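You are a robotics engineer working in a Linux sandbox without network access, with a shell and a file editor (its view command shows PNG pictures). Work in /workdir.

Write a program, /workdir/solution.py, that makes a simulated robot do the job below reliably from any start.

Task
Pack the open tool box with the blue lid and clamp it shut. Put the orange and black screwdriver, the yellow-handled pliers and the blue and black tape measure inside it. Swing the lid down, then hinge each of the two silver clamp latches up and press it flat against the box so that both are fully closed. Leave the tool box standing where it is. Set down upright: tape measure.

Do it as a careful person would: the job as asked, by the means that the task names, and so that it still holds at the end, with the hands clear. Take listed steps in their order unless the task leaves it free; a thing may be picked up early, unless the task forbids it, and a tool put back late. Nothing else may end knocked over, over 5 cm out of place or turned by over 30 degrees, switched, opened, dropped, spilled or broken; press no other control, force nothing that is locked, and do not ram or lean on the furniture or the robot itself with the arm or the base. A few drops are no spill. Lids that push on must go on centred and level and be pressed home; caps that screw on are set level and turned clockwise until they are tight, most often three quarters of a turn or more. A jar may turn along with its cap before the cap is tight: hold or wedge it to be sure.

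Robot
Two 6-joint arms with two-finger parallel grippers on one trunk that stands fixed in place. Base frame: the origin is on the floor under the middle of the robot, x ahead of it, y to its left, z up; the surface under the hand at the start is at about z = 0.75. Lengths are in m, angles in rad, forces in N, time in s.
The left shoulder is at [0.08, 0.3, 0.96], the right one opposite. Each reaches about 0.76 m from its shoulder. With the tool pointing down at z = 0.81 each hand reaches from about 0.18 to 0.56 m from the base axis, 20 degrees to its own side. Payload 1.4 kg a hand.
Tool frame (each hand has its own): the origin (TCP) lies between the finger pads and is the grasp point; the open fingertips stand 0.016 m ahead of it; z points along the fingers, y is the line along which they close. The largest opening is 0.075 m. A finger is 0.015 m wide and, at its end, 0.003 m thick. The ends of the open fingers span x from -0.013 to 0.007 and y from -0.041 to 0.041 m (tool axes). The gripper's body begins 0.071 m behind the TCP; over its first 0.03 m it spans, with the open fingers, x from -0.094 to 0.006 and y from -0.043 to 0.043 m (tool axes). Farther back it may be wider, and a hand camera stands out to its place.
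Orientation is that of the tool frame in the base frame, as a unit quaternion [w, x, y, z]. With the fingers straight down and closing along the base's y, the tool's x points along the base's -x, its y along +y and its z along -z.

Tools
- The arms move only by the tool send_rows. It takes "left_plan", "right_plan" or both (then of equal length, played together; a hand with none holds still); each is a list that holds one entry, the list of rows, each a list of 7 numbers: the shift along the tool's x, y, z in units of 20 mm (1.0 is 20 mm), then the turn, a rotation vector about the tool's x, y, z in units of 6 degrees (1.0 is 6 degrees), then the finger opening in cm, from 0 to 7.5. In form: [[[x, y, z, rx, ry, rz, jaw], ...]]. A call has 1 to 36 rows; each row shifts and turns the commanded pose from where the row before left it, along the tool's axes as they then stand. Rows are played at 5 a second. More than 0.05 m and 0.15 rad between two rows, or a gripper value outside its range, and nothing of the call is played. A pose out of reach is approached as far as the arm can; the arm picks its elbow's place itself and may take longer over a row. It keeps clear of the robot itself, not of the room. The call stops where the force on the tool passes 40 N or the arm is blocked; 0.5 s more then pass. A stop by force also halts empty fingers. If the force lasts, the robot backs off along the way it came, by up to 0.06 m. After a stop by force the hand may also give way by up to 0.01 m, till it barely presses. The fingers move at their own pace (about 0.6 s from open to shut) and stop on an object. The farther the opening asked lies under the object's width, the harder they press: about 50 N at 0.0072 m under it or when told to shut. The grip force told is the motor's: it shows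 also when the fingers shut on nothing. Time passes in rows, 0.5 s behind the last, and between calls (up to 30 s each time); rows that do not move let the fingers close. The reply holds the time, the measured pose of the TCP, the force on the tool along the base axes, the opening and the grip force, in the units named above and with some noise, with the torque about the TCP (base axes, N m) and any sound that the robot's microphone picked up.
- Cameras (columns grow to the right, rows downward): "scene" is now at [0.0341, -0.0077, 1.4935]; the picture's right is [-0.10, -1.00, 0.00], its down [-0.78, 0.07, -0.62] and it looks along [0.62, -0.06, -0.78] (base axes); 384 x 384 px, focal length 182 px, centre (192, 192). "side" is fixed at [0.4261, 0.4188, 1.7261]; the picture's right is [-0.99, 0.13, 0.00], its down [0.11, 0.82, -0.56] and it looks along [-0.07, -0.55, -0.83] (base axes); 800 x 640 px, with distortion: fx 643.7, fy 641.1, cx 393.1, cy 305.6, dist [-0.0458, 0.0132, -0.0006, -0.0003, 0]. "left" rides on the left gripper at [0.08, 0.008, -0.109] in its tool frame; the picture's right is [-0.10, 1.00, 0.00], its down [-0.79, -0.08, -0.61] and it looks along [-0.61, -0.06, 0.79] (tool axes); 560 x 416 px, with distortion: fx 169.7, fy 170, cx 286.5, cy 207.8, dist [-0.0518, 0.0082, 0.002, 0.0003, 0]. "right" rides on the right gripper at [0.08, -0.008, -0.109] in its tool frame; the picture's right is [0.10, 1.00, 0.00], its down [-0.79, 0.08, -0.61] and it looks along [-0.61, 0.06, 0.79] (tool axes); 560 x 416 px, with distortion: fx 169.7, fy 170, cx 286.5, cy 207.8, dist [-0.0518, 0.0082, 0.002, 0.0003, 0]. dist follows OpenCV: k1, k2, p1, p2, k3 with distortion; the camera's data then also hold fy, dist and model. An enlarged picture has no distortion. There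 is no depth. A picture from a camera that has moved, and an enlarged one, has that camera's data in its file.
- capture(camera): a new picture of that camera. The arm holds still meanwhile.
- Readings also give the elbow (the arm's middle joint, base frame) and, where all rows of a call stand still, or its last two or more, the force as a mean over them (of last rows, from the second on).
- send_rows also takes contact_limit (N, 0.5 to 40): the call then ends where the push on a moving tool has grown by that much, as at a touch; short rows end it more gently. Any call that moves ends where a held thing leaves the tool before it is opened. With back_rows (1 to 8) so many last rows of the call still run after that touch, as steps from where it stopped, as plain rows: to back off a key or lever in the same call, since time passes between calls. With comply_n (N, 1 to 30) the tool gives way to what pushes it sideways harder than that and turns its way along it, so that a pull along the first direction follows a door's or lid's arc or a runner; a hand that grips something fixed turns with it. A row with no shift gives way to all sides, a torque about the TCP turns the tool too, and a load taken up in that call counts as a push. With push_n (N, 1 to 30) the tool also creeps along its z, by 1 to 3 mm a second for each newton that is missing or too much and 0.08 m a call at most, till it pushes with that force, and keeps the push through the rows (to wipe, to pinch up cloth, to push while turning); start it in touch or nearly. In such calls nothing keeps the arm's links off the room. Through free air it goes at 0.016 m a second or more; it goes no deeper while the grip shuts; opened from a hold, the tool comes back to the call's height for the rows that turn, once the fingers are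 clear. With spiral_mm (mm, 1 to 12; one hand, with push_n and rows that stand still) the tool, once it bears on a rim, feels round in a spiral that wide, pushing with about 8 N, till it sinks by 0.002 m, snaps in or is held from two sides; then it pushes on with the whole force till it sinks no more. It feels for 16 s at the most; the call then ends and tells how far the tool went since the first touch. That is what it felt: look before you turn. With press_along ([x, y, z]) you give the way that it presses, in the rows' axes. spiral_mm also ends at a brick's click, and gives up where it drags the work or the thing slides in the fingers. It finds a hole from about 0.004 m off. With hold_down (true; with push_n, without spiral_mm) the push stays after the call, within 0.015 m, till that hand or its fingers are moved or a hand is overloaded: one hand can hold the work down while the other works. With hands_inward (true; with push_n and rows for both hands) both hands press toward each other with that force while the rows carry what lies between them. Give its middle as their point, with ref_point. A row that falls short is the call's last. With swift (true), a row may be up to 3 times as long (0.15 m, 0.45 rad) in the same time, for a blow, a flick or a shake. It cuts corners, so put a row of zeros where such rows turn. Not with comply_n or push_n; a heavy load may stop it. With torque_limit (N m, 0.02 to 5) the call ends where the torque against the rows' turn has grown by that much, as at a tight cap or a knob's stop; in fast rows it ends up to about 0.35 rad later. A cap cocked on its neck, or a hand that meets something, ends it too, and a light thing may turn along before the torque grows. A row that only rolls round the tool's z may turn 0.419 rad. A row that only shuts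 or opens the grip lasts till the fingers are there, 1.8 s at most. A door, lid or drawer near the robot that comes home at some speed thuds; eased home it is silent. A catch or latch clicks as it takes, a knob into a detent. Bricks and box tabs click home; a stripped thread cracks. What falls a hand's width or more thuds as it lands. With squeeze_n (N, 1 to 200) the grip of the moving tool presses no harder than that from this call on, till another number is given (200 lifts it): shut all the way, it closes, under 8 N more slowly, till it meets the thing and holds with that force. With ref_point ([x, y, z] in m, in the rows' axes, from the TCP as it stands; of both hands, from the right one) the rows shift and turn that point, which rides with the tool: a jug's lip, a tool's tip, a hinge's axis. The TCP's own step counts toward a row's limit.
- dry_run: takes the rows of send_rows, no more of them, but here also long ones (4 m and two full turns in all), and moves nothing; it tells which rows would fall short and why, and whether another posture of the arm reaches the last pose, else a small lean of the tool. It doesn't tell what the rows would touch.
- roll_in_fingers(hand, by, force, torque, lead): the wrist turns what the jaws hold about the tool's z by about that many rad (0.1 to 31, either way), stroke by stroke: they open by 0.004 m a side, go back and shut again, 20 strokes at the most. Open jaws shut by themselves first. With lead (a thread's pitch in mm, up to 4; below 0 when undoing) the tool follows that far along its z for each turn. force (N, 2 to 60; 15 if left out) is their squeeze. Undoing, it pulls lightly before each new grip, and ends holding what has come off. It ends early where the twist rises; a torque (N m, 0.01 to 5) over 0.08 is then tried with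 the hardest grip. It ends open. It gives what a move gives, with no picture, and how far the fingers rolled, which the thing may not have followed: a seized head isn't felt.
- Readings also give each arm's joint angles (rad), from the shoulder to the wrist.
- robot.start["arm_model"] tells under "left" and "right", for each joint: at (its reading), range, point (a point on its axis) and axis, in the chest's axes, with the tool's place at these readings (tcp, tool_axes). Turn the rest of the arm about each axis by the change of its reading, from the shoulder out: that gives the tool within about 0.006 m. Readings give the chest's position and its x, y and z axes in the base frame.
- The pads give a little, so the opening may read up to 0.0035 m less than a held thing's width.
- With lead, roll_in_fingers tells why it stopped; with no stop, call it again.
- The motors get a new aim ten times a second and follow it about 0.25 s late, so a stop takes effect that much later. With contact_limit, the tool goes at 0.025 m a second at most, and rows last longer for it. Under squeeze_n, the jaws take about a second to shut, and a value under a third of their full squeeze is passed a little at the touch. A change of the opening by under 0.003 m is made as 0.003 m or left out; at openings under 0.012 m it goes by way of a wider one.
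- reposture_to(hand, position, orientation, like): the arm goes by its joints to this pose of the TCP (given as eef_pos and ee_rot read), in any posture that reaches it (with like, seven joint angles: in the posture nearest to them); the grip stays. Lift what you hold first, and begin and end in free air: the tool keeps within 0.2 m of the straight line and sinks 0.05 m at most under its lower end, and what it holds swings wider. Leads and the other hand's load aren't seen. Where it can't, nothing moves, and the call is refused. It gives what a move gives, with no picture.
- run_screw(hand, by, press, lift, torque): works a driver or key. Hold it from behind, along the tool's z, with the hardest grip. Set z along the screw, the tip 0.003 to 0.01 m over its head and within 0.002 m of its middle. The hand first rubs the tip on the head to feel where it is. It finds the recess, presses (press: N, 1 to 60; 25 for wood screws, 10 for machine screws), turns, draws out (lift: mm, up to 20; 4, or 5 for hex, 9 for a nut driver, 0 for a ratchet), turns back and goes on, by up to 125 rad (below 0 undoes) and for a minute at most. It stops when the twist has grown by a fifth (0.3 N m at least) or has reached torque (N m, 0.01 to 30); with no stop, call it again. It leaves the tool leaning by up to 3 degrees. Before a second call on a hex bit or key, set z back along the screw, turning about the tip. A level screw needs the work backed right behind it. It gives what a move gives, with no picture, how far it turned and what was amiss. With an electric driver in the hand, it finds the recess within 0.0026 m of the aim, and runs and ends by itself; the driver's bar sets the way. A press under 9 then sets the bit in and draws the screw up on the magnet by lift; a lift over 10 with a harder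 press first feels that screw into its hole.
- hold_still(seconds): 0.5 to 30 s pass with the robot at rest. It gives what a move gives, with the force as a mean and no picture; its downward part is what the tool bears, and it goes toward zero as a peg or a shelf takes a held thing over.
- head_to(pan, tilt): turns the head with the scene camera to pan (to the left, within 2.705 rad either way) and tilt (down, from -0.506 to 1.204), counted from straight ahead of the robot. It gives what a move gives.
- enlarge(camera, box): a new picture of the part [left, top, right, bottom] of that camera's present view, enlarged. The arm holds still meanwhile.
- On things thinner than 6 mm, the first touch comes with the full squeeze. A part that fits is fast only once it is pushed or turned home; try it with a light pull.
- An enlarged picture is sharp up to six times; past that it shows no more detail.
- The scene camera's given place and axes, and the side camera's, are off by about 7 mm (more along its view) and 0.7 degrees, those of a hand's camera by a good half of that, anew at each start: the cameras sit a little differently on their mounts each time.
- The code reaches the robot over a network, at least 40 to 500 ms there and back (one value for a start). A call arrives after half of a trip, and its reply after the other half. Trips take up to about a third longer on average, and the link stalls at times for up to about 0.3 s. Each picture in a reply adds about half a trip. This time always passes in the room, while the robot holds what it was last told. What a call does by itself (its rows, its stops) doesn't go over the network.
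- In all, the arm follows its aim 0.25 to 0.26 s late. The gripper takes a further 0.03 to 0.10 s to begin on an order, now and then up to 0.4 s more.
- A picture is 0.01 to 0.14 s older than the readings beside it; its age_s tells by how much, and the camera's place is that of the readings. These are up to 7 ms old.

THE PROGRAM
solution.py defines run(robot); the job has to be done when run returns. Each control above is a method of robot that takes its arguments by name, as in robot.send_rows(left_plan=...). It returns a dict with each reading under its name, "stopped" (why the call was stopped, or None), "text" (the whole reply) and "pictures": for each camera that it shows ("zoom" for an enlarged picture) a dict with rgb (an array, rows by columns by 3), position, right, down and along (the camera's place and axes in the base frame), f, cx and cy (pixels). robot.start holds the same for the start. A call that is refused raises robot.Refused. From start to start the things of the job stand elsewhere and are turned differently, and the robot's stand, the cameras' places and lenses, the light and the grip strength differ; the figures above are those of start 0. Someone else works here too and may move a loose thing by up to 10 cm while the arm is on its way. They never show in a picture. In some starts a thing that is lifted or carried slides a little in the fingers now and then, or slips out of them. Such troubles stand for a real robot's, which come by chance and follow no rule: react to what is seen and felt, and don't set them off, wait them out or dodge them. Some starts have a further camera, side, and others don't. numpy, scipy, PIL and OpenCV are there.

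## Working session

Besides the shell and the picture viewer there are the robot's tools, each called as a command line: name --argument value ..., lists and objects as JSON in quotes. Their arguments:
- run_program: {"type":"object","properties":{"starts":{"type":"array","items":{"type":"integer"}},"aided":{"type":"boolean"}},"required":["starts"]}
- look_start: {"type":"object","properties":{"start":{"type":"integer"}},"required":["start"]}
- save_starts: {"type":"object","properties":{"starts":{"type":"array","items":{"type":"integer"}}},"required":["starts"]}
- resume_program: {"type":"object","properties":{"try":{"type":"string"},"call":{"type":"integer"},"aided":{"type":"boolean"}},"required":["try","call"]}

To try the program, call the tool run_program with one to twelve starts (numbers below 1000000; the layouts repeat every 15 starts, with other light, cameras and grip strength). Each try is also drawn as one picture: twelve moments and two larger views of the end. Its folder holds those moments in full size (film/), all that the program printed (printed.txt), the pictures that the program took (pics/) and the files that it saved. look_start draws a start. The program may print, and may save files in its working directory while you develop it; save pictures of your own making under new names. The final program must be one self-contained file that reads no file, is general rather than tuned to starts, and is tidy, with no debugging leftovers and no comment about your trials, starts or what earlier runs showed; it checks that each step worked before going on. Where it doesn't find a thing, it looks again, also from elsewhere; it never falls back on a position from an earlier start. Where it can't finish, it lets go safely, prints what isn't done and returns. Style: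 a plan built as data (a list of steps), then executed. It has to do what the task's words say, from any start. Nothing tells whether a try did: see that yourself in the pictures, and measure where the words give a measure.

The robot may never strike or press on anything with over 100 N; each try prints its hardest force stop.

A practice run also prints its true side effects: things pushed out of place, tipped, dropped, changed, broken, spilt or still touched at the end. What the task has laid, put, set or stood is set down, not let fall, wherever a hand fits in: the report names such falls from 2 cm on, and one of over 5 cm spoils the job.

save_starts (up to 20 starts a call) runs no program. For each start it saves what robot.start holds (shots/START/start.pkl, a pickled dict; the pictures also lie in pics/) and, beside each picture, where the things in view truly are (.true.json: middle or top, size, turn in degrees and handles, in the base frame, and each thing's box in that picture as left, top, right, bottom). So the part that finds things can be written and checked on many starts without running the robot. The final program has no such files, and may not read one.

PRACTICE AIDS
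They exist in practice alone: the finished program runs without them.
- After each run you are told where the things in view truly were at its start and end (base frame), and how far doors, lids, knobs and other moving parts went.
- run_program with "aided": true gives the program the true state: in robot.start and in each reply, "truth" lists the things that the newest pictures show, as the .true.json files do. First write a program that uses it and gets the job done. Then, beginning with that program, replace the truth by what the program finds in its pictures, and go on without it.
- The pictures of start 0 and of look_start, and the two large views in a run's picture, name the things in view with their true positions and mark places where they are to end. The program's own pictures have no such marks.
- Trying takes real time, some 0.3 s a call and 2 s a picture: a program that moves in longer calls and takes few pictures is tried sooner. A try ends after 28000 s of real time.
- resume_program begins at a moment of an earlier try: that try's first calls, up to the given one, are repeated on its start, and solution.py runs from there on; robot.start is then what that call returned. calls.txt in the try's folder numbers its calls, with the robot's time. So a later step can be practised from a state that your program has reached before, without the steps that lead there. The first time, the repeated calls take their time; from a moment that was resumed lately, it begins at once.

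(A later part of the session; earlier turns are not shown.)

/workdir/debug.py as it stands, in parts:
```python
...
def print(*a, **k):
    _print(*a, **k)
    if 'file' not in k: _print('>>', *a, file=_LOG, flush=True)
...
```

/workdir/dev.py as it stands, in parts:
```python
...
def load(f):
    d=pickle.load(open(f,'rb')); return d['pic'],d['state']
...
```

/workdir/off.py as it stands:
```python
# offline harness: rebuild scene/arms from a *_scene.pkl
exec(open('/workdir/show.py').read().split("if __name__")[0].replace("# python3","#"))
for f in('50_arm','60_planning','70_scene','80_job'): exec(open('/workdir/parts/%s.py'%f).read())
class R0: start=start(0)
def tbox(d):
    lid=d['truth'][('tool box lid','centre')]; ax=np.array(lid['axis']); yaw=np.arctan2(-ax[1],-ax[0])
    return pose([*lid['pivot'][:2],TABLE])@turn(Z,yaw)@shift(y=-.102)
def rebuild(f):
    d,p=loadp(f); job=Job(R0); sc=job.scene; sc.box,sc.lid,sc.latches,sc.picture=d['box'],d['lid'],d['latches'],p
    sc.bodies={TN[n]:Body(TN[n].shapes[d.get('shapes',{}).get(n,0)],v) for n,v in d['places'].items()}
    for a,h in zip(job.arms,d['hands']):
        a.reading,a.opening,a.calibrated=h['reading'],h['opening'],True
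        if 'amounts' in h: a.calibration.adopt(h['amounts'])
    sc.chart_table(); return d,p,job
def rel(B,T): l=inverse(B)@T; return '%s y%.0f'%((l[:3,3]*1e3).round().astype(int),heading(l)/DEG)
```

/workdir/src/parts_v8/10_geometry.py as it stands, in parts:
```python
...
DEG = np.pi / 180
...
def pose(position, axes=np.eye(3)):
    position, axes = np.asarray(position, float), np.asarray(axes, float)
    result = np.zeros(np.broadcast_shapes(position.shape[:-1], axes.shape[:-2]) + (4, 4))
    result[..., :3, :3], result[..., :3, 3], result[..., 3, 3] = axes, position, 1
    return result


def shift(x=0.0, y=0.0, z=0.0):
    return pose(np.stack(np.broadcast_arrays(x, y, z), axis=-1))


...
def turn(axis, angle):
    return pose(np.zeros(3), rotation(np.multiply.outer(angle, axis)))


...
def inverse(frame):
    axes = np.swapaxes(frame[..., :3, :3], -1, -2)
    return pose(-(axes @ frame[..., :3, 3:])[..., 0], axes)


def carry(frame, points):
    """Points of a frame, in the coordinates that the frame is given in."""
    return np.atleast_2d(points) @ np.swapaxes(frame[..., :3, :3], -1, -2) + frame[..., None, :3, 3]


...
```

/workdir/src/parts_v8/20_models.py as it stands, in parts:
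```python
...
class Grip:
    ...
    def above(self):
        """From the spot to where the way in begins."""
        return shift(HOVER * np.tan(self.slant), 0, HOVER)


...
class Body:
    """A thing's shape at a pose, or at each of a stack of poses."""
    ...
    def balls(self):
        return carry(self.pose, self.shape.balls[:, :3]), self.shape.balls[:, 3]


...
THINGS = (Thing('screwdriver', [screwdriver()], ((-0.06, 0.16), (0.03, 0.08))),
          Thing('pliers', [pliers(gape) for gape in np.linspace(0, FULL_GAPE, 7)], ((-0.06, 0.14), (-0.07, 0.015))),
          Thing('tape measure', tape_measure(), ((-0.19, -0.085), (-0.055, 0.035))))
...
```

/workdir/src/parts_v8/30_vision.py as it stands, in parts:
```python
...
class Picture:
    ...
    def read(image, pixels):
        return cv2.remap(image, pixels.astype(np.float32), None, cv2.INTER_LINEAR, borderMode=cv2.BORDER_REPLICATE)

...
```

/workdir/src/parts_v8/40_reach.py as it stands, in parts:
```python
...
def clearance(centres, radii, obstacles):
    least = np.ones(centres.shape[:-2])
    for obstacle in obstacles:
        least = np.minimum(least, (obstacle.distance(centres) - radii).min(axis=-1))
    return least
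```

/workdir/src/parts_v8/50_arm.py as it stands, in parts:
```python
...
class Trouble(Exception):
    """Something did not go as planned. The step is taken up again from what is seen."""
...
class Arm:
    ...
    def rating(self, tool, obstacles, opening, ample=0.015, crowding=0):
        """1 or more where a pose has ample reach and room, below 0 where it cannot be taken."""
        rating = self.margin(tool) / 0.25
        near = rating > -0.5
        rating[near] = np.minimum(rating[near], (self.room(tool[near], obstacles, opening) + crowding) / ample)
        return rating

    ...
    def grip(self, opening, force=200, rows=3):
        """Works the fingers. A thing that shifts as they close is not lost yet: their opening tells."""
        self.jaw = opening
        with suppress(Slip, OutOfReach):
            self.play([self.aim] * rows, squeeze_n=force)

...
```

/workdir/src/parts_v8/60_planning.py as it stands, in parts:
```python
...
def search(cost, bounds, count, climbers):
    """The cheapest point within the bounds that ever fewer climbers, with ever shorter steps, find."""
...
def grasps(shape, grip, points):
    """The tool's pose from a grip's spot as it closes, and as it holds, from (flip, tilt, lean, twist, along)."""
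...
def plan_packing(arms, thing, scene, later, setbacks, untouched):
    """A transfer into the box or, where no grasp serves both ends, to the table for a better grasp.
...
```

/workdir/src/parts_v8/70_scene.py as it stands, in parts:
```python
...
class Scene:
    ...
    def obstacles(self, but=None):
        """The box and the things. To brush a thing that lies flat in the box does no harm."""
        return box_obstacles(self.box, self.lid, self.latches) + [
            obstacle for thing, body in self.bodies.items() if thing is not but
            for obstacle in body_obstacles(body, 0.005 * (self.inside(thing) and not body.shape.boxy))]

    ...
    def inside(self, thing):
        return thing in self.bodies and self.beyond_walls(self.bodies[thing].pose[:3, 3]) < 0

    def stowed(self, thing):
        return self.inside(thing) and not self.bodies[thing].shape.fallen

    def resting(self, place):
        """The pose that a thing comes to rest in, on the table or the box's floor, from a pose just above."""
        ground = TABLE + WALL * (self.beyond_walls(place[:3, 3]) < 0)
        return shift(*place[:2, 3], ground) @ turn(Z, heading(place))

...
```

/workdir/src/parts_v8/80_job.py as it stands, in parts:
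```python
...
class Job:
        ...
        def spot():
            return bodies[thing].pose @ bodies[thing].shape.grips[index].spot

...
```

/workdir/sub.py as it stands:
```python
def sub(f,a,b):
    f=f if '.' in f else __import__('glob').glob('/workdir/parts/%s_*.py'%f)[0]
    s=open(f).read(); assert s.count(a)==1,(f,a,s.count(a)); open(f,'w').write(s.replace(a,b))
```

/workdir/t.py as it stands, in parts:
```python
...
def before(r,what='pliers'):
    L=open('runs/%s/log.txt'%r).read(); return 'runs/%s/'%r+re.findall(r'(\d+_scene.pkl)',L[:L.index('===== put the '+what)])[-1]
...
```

View /workdir/runs/038_start210/film.png

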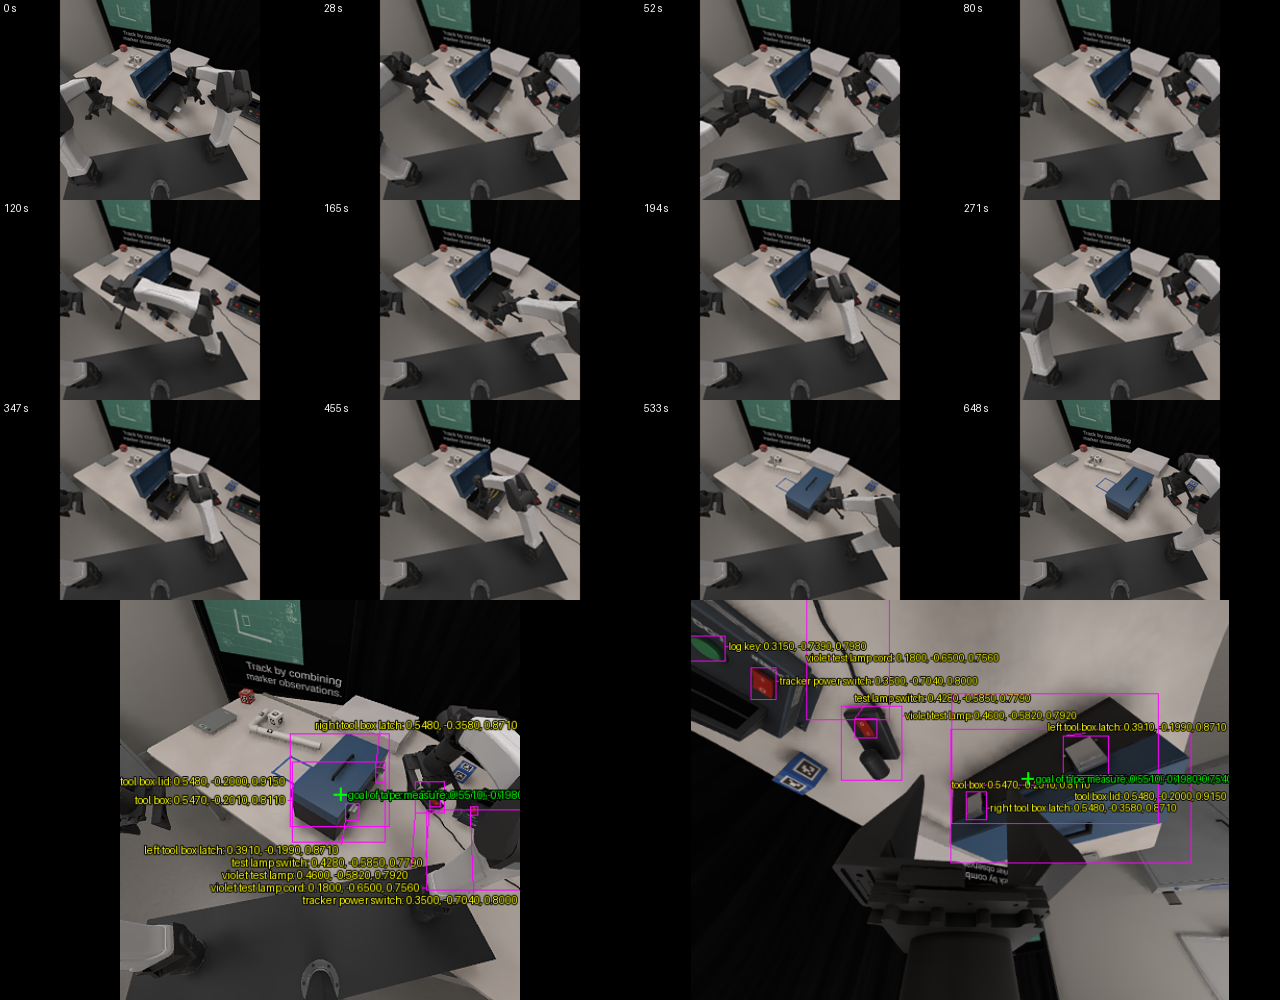

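```bash
cd /workdir && cat parts/10_geometry.py parts/30_vision.py
```

```text
from contextlib import contextmanager, suppress
from dataclasses import dataclass
from functools import cache, partial
from itertools import product
from typing import Callable

import cv2
import numpy as np
from scipy.optimize import least_squares
from scipy.spatial import ConvexHull
from scipy.spatial.transform import Rotation

X, Y, Z = np.eye(3)
DEG = np.pi / 180
RANDOM = np.random.default_rng(0)


# ---------------------------------------------------------------------------------------------
# Geometry. A pose is a 4 x 4 matrix; most helpers also take stacks of poses.
# ---------------------------------------------------------------------------------------------

def unit(v):
    return v / np.linalg.norm(v, axis=-1, keepdims=True)


def dot(a, b):
    return np.sum(a * b, axis=-1)


def wrap(angle):
    return (angle + np.pi) % (2 * np.pi) - np.pi


def pose(position, axes=np.eye(3)):
    position, axes = np.asarray(position, float), np.asarray(axes, float)
    result = np.zeros(np.broadcast_shapes(position.shape[:-1], axes.shape[:-2]) + (4, 4))
    result[..., :3, :3], result[..., :3, 3], result[..., 3, 3] = axes, position, 1
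    return result


def shift(x=0.0, y=0.0, z=0.0):
    return pose(np.stack(np.broadcast_arrays(x, y, z), axis=-1))


def rotation(spin):
    spin = np.asarray(spin, float)
    return Rotation.from_rotvec(spin.reshape(-1, 3)).as_matrix().reshape(spin.shape + (3,))


def turn(axis, angle):
    return pose(np.zeros(3), rotation(np.multiply.outer(angle, axis)))


def facing(position, z, x):
    """The pose whose z axis is z and whose x axis comes closest to x."""
    z = unit(z)
    y = unit(np.cross(z, x))
    return pose(position, np.column_stack([np.cross(y, z), y, z]))


def inverse(frame):
    axes = np.swapaxes(frame[..., :3, :3], -1, -2)
    return pose(-(axes @ frame[..., :3, 3:])[..., 0], axes)


def carry(frame, points):
    """Points of a frame, in the coordinates that the frame is given in."""
    return np.atleast_2d(points) @ np.swapaxes(frame[..., :3, :3], -1, -2) + frame[..., None, :3, 3]


def moved(frame, by):
    return pose(by) @ frame


def difference(start, end):
    """The shift and the rotation vector that lead from one pose to the other."""
    by, axes = end[..., :3, 3] - start[..., :3, 3], end[..., :3, :3] @ np.swapaxes(start[..., :3, :3], -1, -2)
    return by, Rotation.from_matrix(axes.reshape(-1, 3, 3)).as_rotvec().reshape(by.shape)


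def nudged(frame, by, spin):
    """The pose shifted, and turned about its own origin."""
    return pose(frame[..., :3, 3] + by, rotation(spin) @ frame[..., :3, :3])


def between(start, end, step, angle):
    """Evenly spaced poses after start up to end, at most a step and an angle apart."""
    by, spin = difference(start, end)
    count = max(1, int(np.ceil(max(np.linalg.norm(by) / step, np.linalg.norm(spin) / angle))))
    share = np.arange(1, count + 1)[:, None] / count
    return nudged(start, share * by, share * spin)


def heading(frame):
    return np.arctan2(frame[..., 1, 0], frame[..., 0, 0])


class Solid:
    """A convex part of one colour. Without a colour it only hides edges."""

    def __init__(self, corners, colour=None):
        hull = ConvexHull(corners)
        self.corners, self.colour, self.planes = hull.points[hull.vertices], colour, hull.equations
        edges = [(*np.delete(hull.simplices[face], k), face, other)
                 for face, others in enumerate(hull.neighbors) for k, other in enumerate(others)
                 if other > face and self.planes[face, :3] @ self.planes[other, :3] < 0.99999]
        self.edge_ends = hull.points[np.array(edges)[:, :2]]
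        self.edge_faces = np.array(edges)[:, 2:]
        self.planes_once = self.planes[np.unique(self.planes.round(6), axis=0, return_index=True)[1]]

    def placed(self, frame):
        return Solid(carry(frame, self.corners), self.colour)

    def outline(self, eye, spacing):
        """Points on the outline as seen from the eye, a given angle apart, with their edges' ways."""
        front = self.planes @ np.append(eye, 1) > 0
        ends = self.edge_ends[front[self.edge_faces[:, 0]] != front[self.edge_faces[:, 1]]]
        rays = unit(ends - eye)
        spans = np.linalg.norm(rays[:, 1] - rays[:, 0], axis=1)
        marks = np.arange(spacing / 2, spans.sum(), spacing)
        edge = np.searchsorted(spans.cumsum(), marks)
        share = (spans.cumsum()[edge] - marks) / spans[edge]
        first, way = ends[edge, 0], ends[edge, 1] - ends[edge, 0]
        outward = np.cross(first - eye, way)
        side = np.sign(np.sum(outward * (first - self.corners.mean(axis=0)), axis=1, keepdims=True))
        return first + share[:, None] * way, unit(way) * side

    def entry(self, eye, points):
        """Where the rays from the eye through the points enter the solid (1 at the point itself)."""
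        height = self.planes_once @ np.append(eye, 1)
        rate = (points - eye) @ self.planes_once[:, :3].T + 1e-12
        crossing = -height / rate
        enter = np.where(rate < 0, crossing, -np.inf).max(axis=1)
        leave = np.where(rate > 0, crossing, np.inf).min(axis=1)
        return np.where((enter < leave) & (leave > 0), enter, np.inf)


def block(xs, ys, zs, colour=None):
    return Solid([(x, y, z) for x in xs for y in ys for z in zs], colour)


def rod(sections, colour=None):
    """A round part along x, from sections (x, y, z, radius)."""
    around = np.linspace(0, 2 * np.pi, 12, endpoint=False)
    return Solid([(x, y + r * np.cos(a), z + r * np.sin(a)) for x, y, z, r in sections for a in around], colour)


def slab(profile, ys, colour=None):
    """A profile of points (x, z) drawn out along y."""
    return Solid([(x, y, z) for x, z in profile for y in ys], colour)


def arc(x, z, radius, first=0, last=360, step=20):
    return [(x + radius * np.cos(a), z + radius * np.sin(a)) for a in np.arange(first, last + 1, step) * DEG]


# ---------------------------------------------------------------------------------------------
# Vision: the outlines of coloured models are fitted to the edges in a picture.
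# ---------------------------------------------------------------------------------------------

ON_TABLE = (0.03, 0.03, 0, 0, 0, 0.4)


def ramp(value, low, high):
    return np.clip((value - low) / (high - low), 0, 1)


class Picture:
    """A picture with its camera, and maps of how far each pixel has each colour."""

    def __init__(self, data, camera=None):
        axes = np.column_stack([data[key] for key in ('right', 'down', 'along')])
        self.camera = facing(data['position'], axes[:, 2], axes[:, 0]) if camera is None else camera
        self.focal = np.array([data['f'], data.get('fy', data['f'])])
        self.centre = np.array([data['cx'], data['cy']]) - 0.5
        self.distortion = np.array(data.get('dist', np.zeros(5)), float)
        self.size = np.array(data['rgb'].shape[1::-1])
        rgb = cv2.GaussianBlur(np.asarray(data['rgb'], np.float32), (0, 0), 0.7)
        light = rgb.mean(axis=2)
        greyish = np.ptp(rgb, axis=2) < 0.3 * light
        self.rgb = rgb / np.median(rgb[greyish & (light >= np.percentile(light[greyish], 85))], axis=0)
        red, green, blue = np.moveaxis(np.log(self.rgb + 0.06), 2, 0)
        light = self.rgb.mean(axis=2)
        bluish, warm = ramp(blue - red, 0.15, 0.4), ramp(red - blue, 0.25, 0.55) * ramp(light, 0.1, 0.25)
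        plain, hue = (1 - bluish) * (1 - warm), np.arctan2(green - blue, red - green) / DEG
        self.maps = {'blue': bluish,
                     'azure': bluish * ramp(np.abs(hue + 110), 22, 12),
                     'yellow': warm * ramp(np.abs(hue - 80), 22, 14),
                     'orange': warm * ramp(np.abs(hue - 39), 20, 13),
                     'dark': plain * ramp(light, 0.55, 0.3),
                     'light': plain * ramp(light, 0.3, 0.55),
                     'pale': plain * ramp(light, 0.55, 0.7)}

    @property
    def eye(self):
        return self.camera[:3, 3]

    def pixels(self, points):
        """Where points of the room show. Points far out of view get a pixel outside the picture."""
        x, y, z = np.moveaxis((points - self.eye) @ self.camera[:3, :3], -1, 0)
        hidden = 2.4 * z < np.hypot(x, y) + 0.01
        x, y = x / np.where(hidden, 1, z), y / np.where(hidden, 1, z)
        k1, k2, p1, p2, k3 = self.distortion
        r2 = x * x + y * y
        gain = 1 + r2 * (k1 + r2 * (k2 + r2 * k3))
        bent = np.stack([x * gain + 2 * p1 * x * y + p2 * (r2 + 2 * x * x),
                         y * gain + 2 * p2 * x * y + p1 * (r2 + 2 * y * y)], axis=-1)
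        return np.where(hidden[..., None], -1e4, self.centre + self.focal * bent)

    def points_at(self, pixels, height):
        """The points at a given height that show at these pixels."""
        flat = cv2.undistortPoints(((pixels - self.centre) / self.focal)[:, None], np.eye(3), self.distortion)
        rays = np.column_stack([flat[:, 0], np.ones(len(pixels))]) @ self.camera[:3, :3].T
        return self.eye + rays * (height - self.eye[2]) / np.minimum(rays[:, 2:], -1e-3)

    def across(self, frame, points, ways):
        """The pixels of points on a model's outline, and the outline's normals there."""
        pixels = self.pixels(carry(frame, points))
        along = unit(self.pixels(carry(frame, points + 1e-5 * ways)) - pixels + 1e-12)
        return pixels, along[:, ::-1] * [-1, 1]

    def shows(self, pixels):
        return np.all((pixels > 3) & (pixels < self.size - 4), axis=-1)

    @staticmethod
    def read(image, pixels):
        return cv2.remap(image, pixels.astype(np.float32), None, cv2.INTER_LINEAR, borderMode=cv2.BORDER_REPLICATE)

    def edges(self, pixels, normals, colour, reach):
        """How far along each normal the colour ends, and how clear that edge is (0 to 1).

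        Where the colour goes on all the way, as with black before black, the clarity is not a number.
        """
        gap = 5
        offsets = np.arange(-2 * reach - gap, 2 * reach + gap + 1) / 2
        track = pixels[:, None] + offsets[:, None] * normals[:, None]
        share, rgb = self.read(self.maps[colour], track), self.read(self.rgb, track)
        ending = np.clip(share[:, :-2 * gap] - share[:, 2 * gap:], 0, 1)
        contrast = np.linalg.norm(rgb[:, gap + 1:1 - gap] - rgb[:, gap - 1:-1 - gap], axis=2)
        offsets = offsets[gap:-gap]
        merit = ending * contrast * np.exp(-0.7 * (offsets / reach) ** 2)
        best = merit.argmax(axis=1)
        peak = (np.abs(np.arange(len(offsets)) - best[:, None]) <= 2) * merit ** 2 + 1e-15
        clarity = np.where(share.min(axis=1) > 0.6, np.nan, ending[np.arange(len(best)), best])
        return peak @ offsets / peak.sum(axis=1), clarity


def in_sight(eye, points, screens):
    seen = np.ones(len(points), bool)
    for screen in screens:
        seen &= screen.entry(eye, points) > 1
    return seen


def visible_outline(picture, solids, frame, screens, spacing):
    """Yields (solid, points, ways) for the stretches of a model's outline that the camera sees."""
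    eye = carry(inverse(frame), picture.eye)[0]
    for solid in solids:
        if solid.colour is None:
            continue
        points, ways = solid.outline(eye, spacing)
        seen = picture.shows(picture.pixels(carry(frame, points)))
        beyond = points + 1.5 / picture.focal[0] * np.cross(points - eye, ways)
        entries = np.array([np.full(len(points), 1e9) if other is solid else other.entry(eye, beyond)
                            for other in solids])
        alike = np.array([other is not solid and other.colour in (solid.colour, None) for other in solids])
        seen &= (entries.min(axis=0) > 0.97) & ~alike[entries.argmin(axis=0)]
        seen &= in_sight(picture.eye, carry(frame, points), screens)
        if seen.any():
            yield solid, points[seen], ways[seen]


def contrast(picture, solids, frame):
    """How far edges between any colours bear out a model's outline (0 to 1). This serves for shiny metal."""
    stretches = [picture.across(frame, points, ways)
                 for _, points, ways in visible_outline(picture, solids, frame, (), 2 / picture.focal[0])]
    if not stretches:
        return 0.0
    pixels, normals = np.concatenate(stretches, axis=1)
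    shifts = np.mgrid[-3:4, -3:4].reshape(2, -1).T
    outer, inner = (np.log(picture.read(picture.rgb, pixels + way + shifts[:, None]) + 0.06)
                    for way in (normals, -normals))
    steps = ramp(np.linalg.norm(outer - inner, axis=2), 0.03, 0.2)
    return np.max(steps.mean(axis=1) - 0.005 * dot(shifts, shifts))


class Fit:
    """A model's pose, fitted to the edges in a picture.

    slack: how far the pose may be off, as shifts along and turns about the pivot's axes (the room's,
    if there is no pivot). reach: how far from the guess edges are looked for.
    support: the share of the visible outline that the picture bears out.
    """

    def __init__(self, picture, solids, guess, slack, screens=(), pivot=None, reach=0.02):
        self.picture, self.pose, self.support, self.count = picture, guess, 0.0, 0
        corners = carry(guess, np.vstack([solid.corners for solid in solids]))
        distance = np.linalg.norm(corners - picture.eye, axis=1).mean()
        spacing = np.clip(np.ptp(corners, axis=0).max() / distance / 40, 2 / picture.focal[0], 0.03)
        pivot = pose(guess[:3, 3]) if pivot is None else pivot

        def poses(amounts):
            return pivot @ nudged(np.eye(4), *np.split(amounts * slack, 2, axis=-1)) @ inverse(pivot) @ guess

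        amounts = np.zeros(6)
        for span in np.geomspace(max(reach / distance * picture.focal[0], 3), 3, 7).round().astype(int):
            self.match(solids, screens, spacing, span)
            if len(self.points) < 8:
                return
            for _ in range(3):
                misses = self.misses(poses(amounts + np.vstack([np.zeros(6), 1e-3 * np.eye(6)])))
                slopes, miss = (misses[1:] - misses[0]).T / 1e-3, misses[0]
                scale, prior = span / 3, len(miss) / 25
                weight = self.clarity / (1 + (miss / scale) ** 2) ** 2 / scale ** 2 * (np.abs(slopes).max(axis=1) < 1e3)
                amounts -= np.linalg.solve(slopes.T * weight @ slopes + prior * np.eye(6),
                                           slopes.T @ (weight * miss) + prior * amounts)
            self.pose = poses(amounts)
        self.count = len(miss)
        self.support = np.mean((np.abs(miss) < max(1.5, 0.0015 / distance * picture.focal[0])) & (self.clarity > 0.3))

    @property
    def merit(self):
        return self.support * np.sqrt(self.count)

    def match(self, solids, screens, spacing, span):
        """Pairs points of the outline with the edges that lie across them, at most span pixels away."""
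        picture, rows = self.picture, [np.zeros((0, 7))]
        for solid, points, ways in visible_outline(picture, solids, self.pose, screens, spacing):
            pixels, normals = picture.across(self.pose, points, ways)
            offsets, clarity = picture.edges(pixels, normals, solid.colour, span)
            rows.append(np.column_stack([points, normals, dot(pixels, normals) + offsets, clarity]))
        rows = np.vstack(rows)
        rows = rows[np.isfinite(rows[:, 6])]
        self.points, self.normals, self.edges, self.clarity = rows[:, :3], rows[:, 3:5], rows[:, 5], rows[:, 6]

    def misses(self, frame):
        """By how many pixels the paired points miss their edges with the model at a pose."""
        return dot(self.picture.pixels(carry(frame, self.points)), self.normals) - self.edges


def best_of(fits, least=0.0):
    """The fit of most merit among those with a least merit, if there is one."""
    return max((fit for fit in fits if fit.merit >= least), key=lambda fit: fit.merit, default=None)


def best_fit(picture, solids, guesses, slack, screens=(), pivot=None, reach=0.02):
    """The fit with the most support from several guesses, polished."""
    best = best_of(Fit(picture, solids, guess, slack, screens, pivot, reach) for guess in guesses)
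    return Fit(picture, solids, best.pose, slack, screens, pivot, reach / 2)


def search_picture(picture, solids, mark, ground, allowed, screens):
    """Fits of a model that rests on the ground, one for each patch of its mark's colour.

    allowed(points) tells where the model's parts may lie.
    """
    colour, middle = mark
    rows, columns = np.nonzero(picture.maps[colour] > 0.6)
    if len(rows) < 8:
        return []
    pixels = np.column_stack([columns, rows])[::1 + len(rows) // 3000].astype(float)
    points = picture.points_at(pixels, ground + middle[2])
    points = points[allowed(points) & in_sight(picture.eye, points, screens)]
    size = np.ptp(np.vstack([solid.corners for solid in solids if solid.colour == colour]), axis=0).max()
    parts = np.array([solid.corners.mean(axis=0) for solid in solids])
    fits = []
    while len(points) >= 8 and len(fits) < 4:
        seeds = points[::1 + len(points) // 100]
        near = np.linalg.norm(points - seeds[:, None], axis=2) < size
        patch = near[near.sum(axis=1).argmax()]
        guesses = pose(points[patch].mean(axis=0)) @ turn(Z, np.arange(12) * 30 * DEG) @ pose(-np.array(middle))
        tries = [Fit(picture, solids, guess, ON_TABLE, screens, reach=size / 4) for guess in guesses]
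        best = best_of(fit for fit in tries if allowed(carry(fit.pose, parts)).all())
        if best:
            fits.append(Fit(picture, solids, best.pose, ON_TABLE, screens, reach=size / 8))
        points = points[~patch]
    return fits
```

```bash
cd /workdir && grep -B6 -A3 "thud" runs/038_start215/log.txt | cut -c1-190
```

```text
[208 447s]    at [-179.  -59.  185.] aim-read [6. 2. 8.] [ 1. -2.  0.] F [0. 0. 1.] box [ 0.622 -0.127] -45 | 11.8 | 90.0 
[209 448s]    at [-179.  -60.  181.] aim-read [6. 2. 8.] [ 1. -2.  1.] F [-1. -1.  1.] box [ 0.622 -0.127] -45 | 10.7 | 90.0 
[210 449s]    at [-179.  -61.  179.] aim-read [6. 2. 7.] [ 1. -2.  0.] F [-2. -1.  2.] box [ 0.622 -0.127] -45 | 9.7 | 90.0 |
[211 449s]    at [-179.  -62.  175.] aim-read [6. 2. 7.] [ 0. -2.  0.] F [-1. -1.  1.] box [ 0.622 -0.127] -45 | 8.7 | 90.0 |
[212 450s]    at [-179.  -62.  173.] aim-read [6. 2. 6.] [ 0. -2.  0.] F [-1. -1.  2.] box [ 0.622 -0.127] -45 | 7.6 | 90.0 |
[213 451s]    at [-179.  -63.  170.] aim-read [6. 2. 5.] [ 0. -2.  0.] F [-0. -1.  2.] box [ 0.622 -0.127] -45 | 6.8 | 90.0 |
[214 454s] TEXT heard: thud
[214 454s]    at [-212.  -72.  170.] aim-read [ 0. -2.  5.] [-0. -1.  0.] F [ 4.  0. -2.] box [ 0.622 -0.127] -45 | -0.0 | 90.0 
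[215 456s]    at [-247.  -87.  194.] aim-read [-3.  1.  1.] [0. 0. 0.] F [ 4.  0. -1.] box [ 0.622 -0.127] -45 | -0.0 | 90.0 
[217 463s]   grip 0.075 200 -> 0.0749
```

```bash
cd /workdir && cat > t48.py <<'EOF'
import re,glob,sys
for f in sorted(sum((glob.glob('runs/%s_*/log.txt'%a) for a in sys.argv[1:]),[])):
    L=open(f).read(); L=L[L.index('===== swing'):]; L=L[:L.index('===== hinge')]
    at=re.findall(r'at (\[.*?\]) aim-read (\[.*?\]) \[.*?\] F (\[.*?\]) box.*?\| (\S+)',L); sw=re.search(r'SWEEP (.*)',L)[1]
    print(f[5:-8].ljust(13),sw[0],re.findall(r'\[.*?\]',sw)[1:],*at[-3],'->',at[-2][0],at[-2][3],'THUD' if 'thud' in L else '')
EOF
python3 t48.py 034 035 038 | tr -s ' ' | cut -c1-190
```

```text
034_start42 l ['[ 0.84 0.31 -0.44]', '[-0.38 0.92 -0.08]'] [-180. -47. 168.] [ 3. -2. -1.] [-2. -0. 2.] 6.2 -> [-213. -62. 162.] -0.0 THUD
034_start44 l ['[ 0.84 0.31 -0.44]', '[-0.38 0.92 -0.08]'] [-181. -49. 170.] [ 5. -2. 0.] [-6. -1. 1.] 7.2 -> [-215. -64. 166.] -0.0 THUD
034_start48 l ['[ 0.84 0.31 -0.44]', '[-0.38 0.92 -0.08]'] [-180. -47. 170.] [ 2. -4. -5.] [-4. -2. 4.] 6.7 -> [-214. -62. 161.] -0.0 THUD
034_start81 l ['[ 0.84 0.31 -0.43]', '[-0.38 0.92 -0.08]'] [-180. -57. 169.] [ 3. 6. -4.] [-4. -0. 3.] 5.3 -> [-207. -65. 170.] 2.5 
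035_start101 l ['[ 0.84 0.31 -0.43]', '[-0.38 0.92 -0.08]'] [-182. -59. 170.] [6. 2. 3.] [-3. -2. 3.] 5.8 -> [-214. -71. 170.] -0.0 
035_start112 l ['[ 0.84 0.31 -0.43]', '[-0.38 0.92 -0.08]'] [-180. -59. 170.] [ 4. -2. 0.] [-4. -2. 3.] 5.1 -> [-211. -74. 170.] -0.0 
035_start123 l ['[ 0.85 0.31 -0.43]', '[-0.38 0.92 -0.08]'] [-183. -59. 170.] [6. 1. 6.] [-2. -1. 2.] 6.4 -> [-215. -72. 172.] -0.0 
035_start134 l ['[ 0.84 0.32 -0.43]', '[-0.38 0.92 -0.08]'] [-182. -59. 169.] [5. 1. 5.] [-0. -1. 0.] 6.5 -> [-213. -72. 170.] -0.0 
035_start145 l ['[ 0.85 0.31 -0.43]', '[-0.38 0.92 -0.08]'] [-181. -60. 171.] [6. 1. 1.] [-5. -1. 2.] 6.1 -> [-212. -72. 166.] -0.0 
035_start156 l ['[ 0.84 0.31 -0.43]', '[-0.38 0.92 -0.08]'] [-178. -68. 169.] [3. 9. 2.] [-3. -3. 1.] 5.5 -> [-210. -74. 168.] -0.0 
038_start210 l ['[ 0.84 0.32 -0.43]', '[-0.38 0.92 -0.08]'] [-181. -69. 168.] [4. 6. 8.] [-1. -1. 1.] 4.8 -> [-212. -74. 170.] -0.0 
038_start211 l ['[ 0.84 0.31 -0.43]', '[-0.38 0.92 -0.08]'] [-182. -63. 169.] [5. 2. 6.] [-3. -2. 1.] 5.3 -> [-212. -73. 174.] -0.0 
038_start213 l ['[ 0.84 0.32 -0.43]', '[-0.39 0.92 -0.08]'] [-182. -57. 169.] [ 5. -3. -1.] [1. 0. 1.] 5.5 -> [-214. -72. 166.] -0.0 
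038_start215 l ['[ 0.85 0.31 -0.43]', '[-0.38 0.92 -0.08]'] [-179. -63. 170.] [6. 2. 5.] [-0. -1. 2.] 6.8 -> [-212. -72. 170.] -0.0 THUD
038_start216 l ['[ 0.84 0.31 -0.43]', '[-0.38 0.92 -0.08]'] [-179. -67. 171.] [4. 7. 1.] [-8. 0. 1.] 5.5 -> [-211. -74. 169.] -0.0 
038_start219 l ['[ 0.84 0.32 -0.43]', '[-0.38 0.92 -0.08]'] [-181. -62. 169.] [4. 2. 2.] [-4. -1. 3.] 4.9 -> [-213. -71. 169.] -0.0 
038_start222 l ['[ 0.84 0.31 -0.43]', '[-0.38 0.92 -0.08]'] [-181. -59. 170.] [ 5. -2. 1.] [-3. -1. 2.] 5.5 -> [-212. -72. 169.] -0.0 
038_start224 l ['[ 0.85 0.31 -0.43]', '[-0.38 0.92 -0.08]'] [-181. -56. 169.] [ 5. -4. 1.] [-2. -1. 4.] 6.0 -> [-214. -70. 167.] -0.0 
```

```bash
cd /workdir && cat > t49.py <<'EOF'
import re,glob
for f in sorted(glob.glob('runs/0[23]*/log.txt')):
    L=open(f).read().split('\n')
    for i,l in enumerate(L):
        if 'does not find' in l or 'lost its bear' in l:
            a=[x for x in L[:i] if 'TRUE' in x][-1]; b=[x for x in L[i:] if 'TRUE' in x]
            if not b: continue
            A,B=(re.sub(' +',' ',x).split('|') for x in (a,b[0]))
            print(f[5:-8],A[0][10:26],[ (p.strip(),q.strip()[5:]) for p,q in zip(A,B) if p!=q and p[1:5] in l.replace('screw','cros')+'TRUE'])
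EOF
python3 t49.py | cut -c1-170; cat t44.py | head -20
```

```text
022_start10 [ 0.587 -0.092]  [('plie [-223 -220 8] y144 t1', '[-266 -285 8] y160 t1')]
022_start12 [ 0.622 -0.056]  [('plie [-226 -255 8] y130 t1', '[-192 -182 8] y165 t1')]
022_start6 [ 0.516 -0.163]  []
022_start6 [ 0.516 -0.163]  []
024_start0 [ 0.552 -0.198]  [('cros [-231 -201 15] y-90 t0', '[-317 -192 15] y-104 t65')]
024_start4 [ 0.587 -0.092]  [('cros [-230 -200 15] y-90 t0', '[-213 -286 15] y-91 t0')]
024_start6 [ 0.516 -0.163]  [('plie [-238 200 8] y-90 t1', '[-200 224 8] y-127 t1')]
025_start11 [ 0.587 -0.092]  [('plie [-238 200 8] y-90 t1', '[-186 251 8] y-151 t1')]
025_start13 [ 0.587 -0.092]  [('plie [-238 200 8] y-90 t1', '[-301 256 8] y-111 t1')]
025_start21 [ 0.517 -0.162]  []
025_start5 [ 0.622 -0.127]  [('plie [-238 200 8] y-90 t1', '[-187 241 8] y-162 t1')]
026_start13 [ 0.587 -0.092]  [('cros [-230 -200 15] y-90 t0', '[-295 -271 15] y-89 t0')]
026_start18 [ 0.622 -0.056]  [('plie [-178 -287 8] y-68 t1', '[-129 -355 8] y23 t1')]
026_start36 [ 0.516 -0.163]  []
027_start51 [ 0.516 -0.163]  [('cros [-231 -199 15] y-90 t0', '[-304 -162 13] y-93 t79')]
028_start17 [ 0.587 -0.092]  [('cros [-230 -200 15] y-90 t0', '[-281 -191 15] y-92 t0')]
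031_start0 [ 0.552 -0.198]  []
031_start1 [ 0.587 -0.092]  []
032_start3 [ 0.622 -0.056]  []
032_start3 [ 0.622 -0.056]  []
032_start3 [ 0.622 -0.056]  []
032_start3 [ 0.622 -0.056]  []
032_start3 [ 0.622 -0.056]  []
032_start6 [ 0.514 -0.164]  []
032_start6 [ 0.514 -0.164]  []
032_start6 [ 0.514 -0.164]  []
035_start134 [ 0.622 -0.056]  [('plie [-226 -242 8] y146 t1', '[-234 -300 8] y74 t1')]
035_start156 [ 0.516 -0.163]  [('plie [-299 130 8] y-95 t1', '[-308 56 8] y-53 t1')]
038_start222 [ 0.622 -0.056]  [('plie [-237 199 8] y-90 t1', '[-268 152 8] y-48 t1')]
038_start224 [ 0.623 -0.056]  [('plie [-238 198 8] y-90 t1', '[-189 230 8] y-131 t1')]
# screwdriver plan -> best free-grasp rating for the pliers, for variants of the pliers' berth
from t import *
import off, dataclasses
def free(job,th,later):
    sc=job.scene; got=[]
    def spy(thing,start,*a):
        T=_pt(thing,start,*a)
        return T
    obstacles=sc.obstacles(th); box=sc.box; reserved=[Obstacle(box,*o.berth,(-RIM,RIM)) for o in later]
    def in_box(resting):
        centres, radii = resting.balls()
        off_berth = (centres.mean(axis=1) - carry(box, [*np.mean(th.berth, axis=1), 0]))[:, :2]
        within = -(sc.beyond_walls(centres) + radii).max(axis=1)
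        return np.minimum(1.2 + clearance(centres, radii, reserved) / 0.02, within / 0.015), 40 * dot(off_berth, off_berth)
    sh=th.shapes[0]
    Ts=[plan_transfer(th,Body(sh,None),sh.grips[0],a,f,(-1,1),obstacles,box@shift(z=WALL),[(-BOX_X,BOX_X),(-BOX_Y,BOX_Y)],in_box) for a in job.arms for f in (0,np.pi)]
    return min(Ts,key=lambda t:t.cost)
if __name__=='__main__':
  top=float(sys.argv[1]); object.__setattr__(THINGS[1],'berth',((-0.06,0.14),(-0.07,top)))
  for r in sys.argv[2:]:
```

```bash
cd /workdir && export OMP_NUM_THREADS=1 OPENBLAS_NUM_THREADS=1 && cat > e2.py <<'EOF'
from sub import sub
sub('60', """    joints = arm.kinematics.joints(tools) * [2, 2, 2, 1, 1, 0.5]
""", """    if len(tools) <= count:
        raise Trouble(f'the {arm.side} arm has too few places to look from')
    joints = arm.kinematics.joints(tools) * [2, 2, 2, 1, 1, 0.5]
""")
EOF
python3 e2.py && cat > t50.py <<'EOF'
from t import *
rs=np.random.default_rng(int(sys.argv[1]))
for k in range(int(sys.argv[2])):
    r=rs.choice(['038_start213','038_start222','038_start224','038_start215','038_start210','038_start216','038_start211'])
    w=['pliers','pliers','screw'][k%3]; th=[t for t in THINGS if t.name.startswith(w)][0]
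    job=rebuild(before(r,w))[2]; sc=job.scene; b0=sc.bodies[th]
    while True:
        a=rs.uniform(0,6.28); d=rs.uniform(.05,.1)
        b=Body(b0.shape,shift(d*np.cos(a),d*np.sin(a))@b0.pose@turn(Z,rs.uniform(-1.3,1.3)*(1 if w=='pliers' else .3)))
        c,rad=b.balls()
        if clearance(c,rad,sc.obstacles(th))>.005 and carry(inverse(sc.box),c)[:,0].min()>-.335: break
    sc.bodies[th]=b; o='%s %s %s:'%(r[9:],w,rel(sc.box,b.pose))
    for n in range(4):
        b=sc.bodies[th]
        try: T=plan_packing(job.arms,th,sc,[t for t in THINGS if t is not th and not sc.inside(t)],[],n==0)
        except Trouble as e: o+=' FAIL '+str(e); break
        o+=' | g%d %s r%.2f'%(b.shape.grips.index(T.grip),T.arm.side[0],T.rating)
        sc.bodies[th]=Body(T.load.shape,sc.resting(T.release@T.load.pose))
        if sc.stowed(th): break
    else: o+=' LOOP'
    print(o,flush=True)
EOF
(timeout 560 python3 t50.py 1 24 > o1.txt 2>&1 &); timeout 560 python3 t50.py 2 24 > o2.txt 2>&1; sleep 3; cat o1.txt o2.txt | tr -s ' '
```

```text
215 pliers [-178 221 0] y-22: | g2 l r1.12 | g0 r r1.07
215 pliers [-233 265 0] y-133: | g0 l r1.12 | g0 r r1.08
215 screw [-186 -198 0] y-92: | g0 r r1.15
222 pliers [-155 258 0] y-56: FAIL there is no way to move the pliers
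224 pliers [-267 152 0] y-71: | g0 l r0.81 | g0 r r0.76
215 screw [-166 -199 0] y-73: | g0 r r1.20
224 pliers [-300 257 0] y-88: | g0 l r0.93
213 pliers [-266 274 0] y-135: | g0 l r0.76
215 screw [-139 -164 0] y-75: | g0 r r1.10
213 pliers [-281 226 0] y-68: | g0 l r0.86 | g0 l r0.89
216 pliers [-182 225 0] y-92: | g1 l r0.74 | g0 l r1.04
216 screw [-141 -179 0] y-84: | g0 r r1.14
222 pliers [-197 282 0] y-140: | g0 l r0.74
222 pliers [-255 263 0] y-163: | g0 l r0.71
210 screw [-284 -166 0] y-85: | g0 r r1.37
222 pliers [-275 287 0] y-128: | g0 l r0.68
222 pliers [-212 257 0] y-51: | g1 l r0.60 | g0 r r0.67
222 screw [-206 -203 0] y-97: | g0 r r1.08
213 pliers [-260 248 0] y-117: | g0 l r0.71
224 pliers [-270 158 0] y-91: | g1 l r0.84 | g0 r r0.84
215 screw [-309 -110 0] y-90: | g0 r r1.26
216 pliers [-245 110 0] y-136: | g1 r r1.22 | g0 r r1.18
222 pliers [-205 255 0] y-66: | g1 l r0.70 | g0 r r0.71
224 screw [-309 -176 0] y-70: | g0 r r1.21
215 pliers [-205 130 0] y-136: | g1 l r0.17 | g0 r r1.08
224 pliers [-209 145 0] y-148: | g1 l r0.12 | g0 r r0.86
224 screw [-274 -68 0] y-83: | g0 r r1.13
215 pliers [-149 203 0] y-40: FAIL there is no way to move the pliers
216 pliers [-292 136 0] y-114: | g0 r r0.91
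216 screw [-261 -104 0] y-112: | g0 l r0.74 | g0 r r1.19
215 pliers [-162 177 0] y-18: FAIL there is no way to move the pliers
216 pliers [-177 150 0] y-135: | g1 l r0.51 | g0 l r1.10
210 screw [-227 -100 0] y-76: | g0 l r0.81 | g0 r r1.38
```

```bash
cd /workdir && export OMP_NUM_THREADS=1 OPENBLAS_NUM_THREADS=1 && cat > t51.py <<'EOF'
from t import *
import dataclasses as dc
rs=np.random.default_rng(int(sys.argv[1])); th=THINGS[1]
def best(job,b,grip,obs):
    out=-9
    for arm in job.arms:
        for flip in (0,np.pi):
            def rate(p):
                g=grasps(b.shape,grip,p)[0]; return arm.rating(b.pose@grip.spot@np.array([g,grip.above@g]),obs,grip.opening).min(axis=0)
            p=search(lambda p:-rate(p),[(flip,flip),(-grip.tilt,grip.tilt),*((-m,m) for m in grip.leeway)],300,4)
            out=max(out,rate(p[None])[0])
    return out
def one(x,lean,tilt=45):
    y=np.interp(x,[-.084,-.04,-.01,.013],[.0217,.021,.0175,.0135]); a=6.5 if x>-.04 else 1
    return [dc.replace(th.shapes[0].grips[1],spot=shift(x,s*y,.008)@turn(Z,-s*a*DEG),leeway=(lean*DEG,10*DEG,.006),tilt=tilt*DEG) for s in (-1,1)]
head=[dc.replace(th.shapes[0].grips[1],spot=shift(.04,0,.008),opening=.04,leeway=(12*DEG,20*DEG,.006))]
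V=dict(now=th.shapes[0].grips,lean30=one(-.015,30),x45=one(-.045,20),x45l30=one(-.045,30),x70=one(-.07,20),x70l30=one(-.07,30),tilt60=one(-.015,20,60),head=head)
jobs={r:rebuild(before('038_start%d'%r,'pliers'))[2] for r in (213,215,210,216,211,219)}
n=0
for k in range(int(sys.argv[2])):
    r=rs.choice([213,213,213,215,210,216]+[211,219]*4); job=jobs[r]; sc=job.scene; b0=sc.bodies[th]; obs=sc.obstacles(th)
    while True:
        a=rs.uniform(0,6.28); d=rs.uniform(.04,.1)
        b=Body(th.shapes[0],shift(d*np.cos(a),d*np.sin(a))@b0.pose@turn(Z,rs.uniform(-1.57,1.57)))
        c,rad=b.balls()
        if clearance(c,rad,obs)>.005 and carry(inverse(sc.box),c)[:,0].min()>-.335: break
    now=max(best(job,b,g,obs) for g in V['now']); n+=1
    if now<.25: print(r,rel(sc.box,b.pose),' '.join('%s %.1f'%(k,max(best(job,b,g,obs) for g in gs)) for k,gs in V.items()),flush=True)
print('n',n)
EOF
(timeout 560 python3 t51.py 1 70 > o1.txt 2>&1 &); timeout 560 python3 t51.py 2 70 > o2.txt 2>&1; sleep 8; cat o1.txt o2.txt | tr -s ' ' | sort
```

```text
210 [-210 154 0] y-160 now 0.2 lean30 1.4 x45 0.1 x45l30 1.3 x70 0.3 x70l30 1.3 tilt60 0.4 head 1.9
211 [-151 214 0] y-89 now 0.2 lean30 0.5 x45 0.1 x45l30 1.1 x70 -0.0 x70l30 1.1 tilt60 -0.5 head -0.5
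211 [-180 152 0] y-144 now -0.5 lean30 0.3 x45 -0.2 x45l30 0.7 x70 0.3 x70l30 1.3 tilt60 -0.5 head -0.2
211 [-184 145 0] y-142 now -0.5 lean30 0.2 x45 -0.5 x45l30 0.5 x70 0.1 x70l30 1.1 tilt60 -0.5 head 0.1
213 [-137 162 0] y-176 now -0.4 lean30 -0.1 x45 -0.6 x45l30 -0.6 x70 -0.6 x70l30 -0.5 tilt60 -0.5 head -0.5
213 [-160 147 0] y-15 now 0.1 lean30 0.0 x45 0.4 x45l30 0.7 x70 1.6 x70l30 1.8 tilt60 0.0 head -0.5
213 [-175 146 0] y-152 now -0.7 lean30 -0.5 x45 -0.7 x45l30 -0.3 x70 -0.6 x70l30 0.4 tilt60 -0.6 head -0.2
213 [-180 167 0] y-128 now -0.3 lean30 0.5 x45 0.4 x45l30 1.1 x70 0.8 x70l30 1.5 tilt60 -0.3 head -0.7
219 [-186 152 0] y-155 now -0.5 lean30 0.4 x45 -0.5 x45l30 0.6 x70 -0.1 x70l30 1.0 tilt60 -0.5 head 0.7
219 [-200 148 0] y-165 now -0.6 lean30 0.6 x45 -0.5 x45l30 0.7 x70 -0.4 x70l30 0.6 tilt60 -0.2 head 1.7
219 [-207 134 0] y-145 now 0.0 lean30 0.7 x45 -0.5 x45l30 0.5 x70 -0.4 x70l30 0.5 tilt60 0.3 head 1.4
n 70
n 70
```

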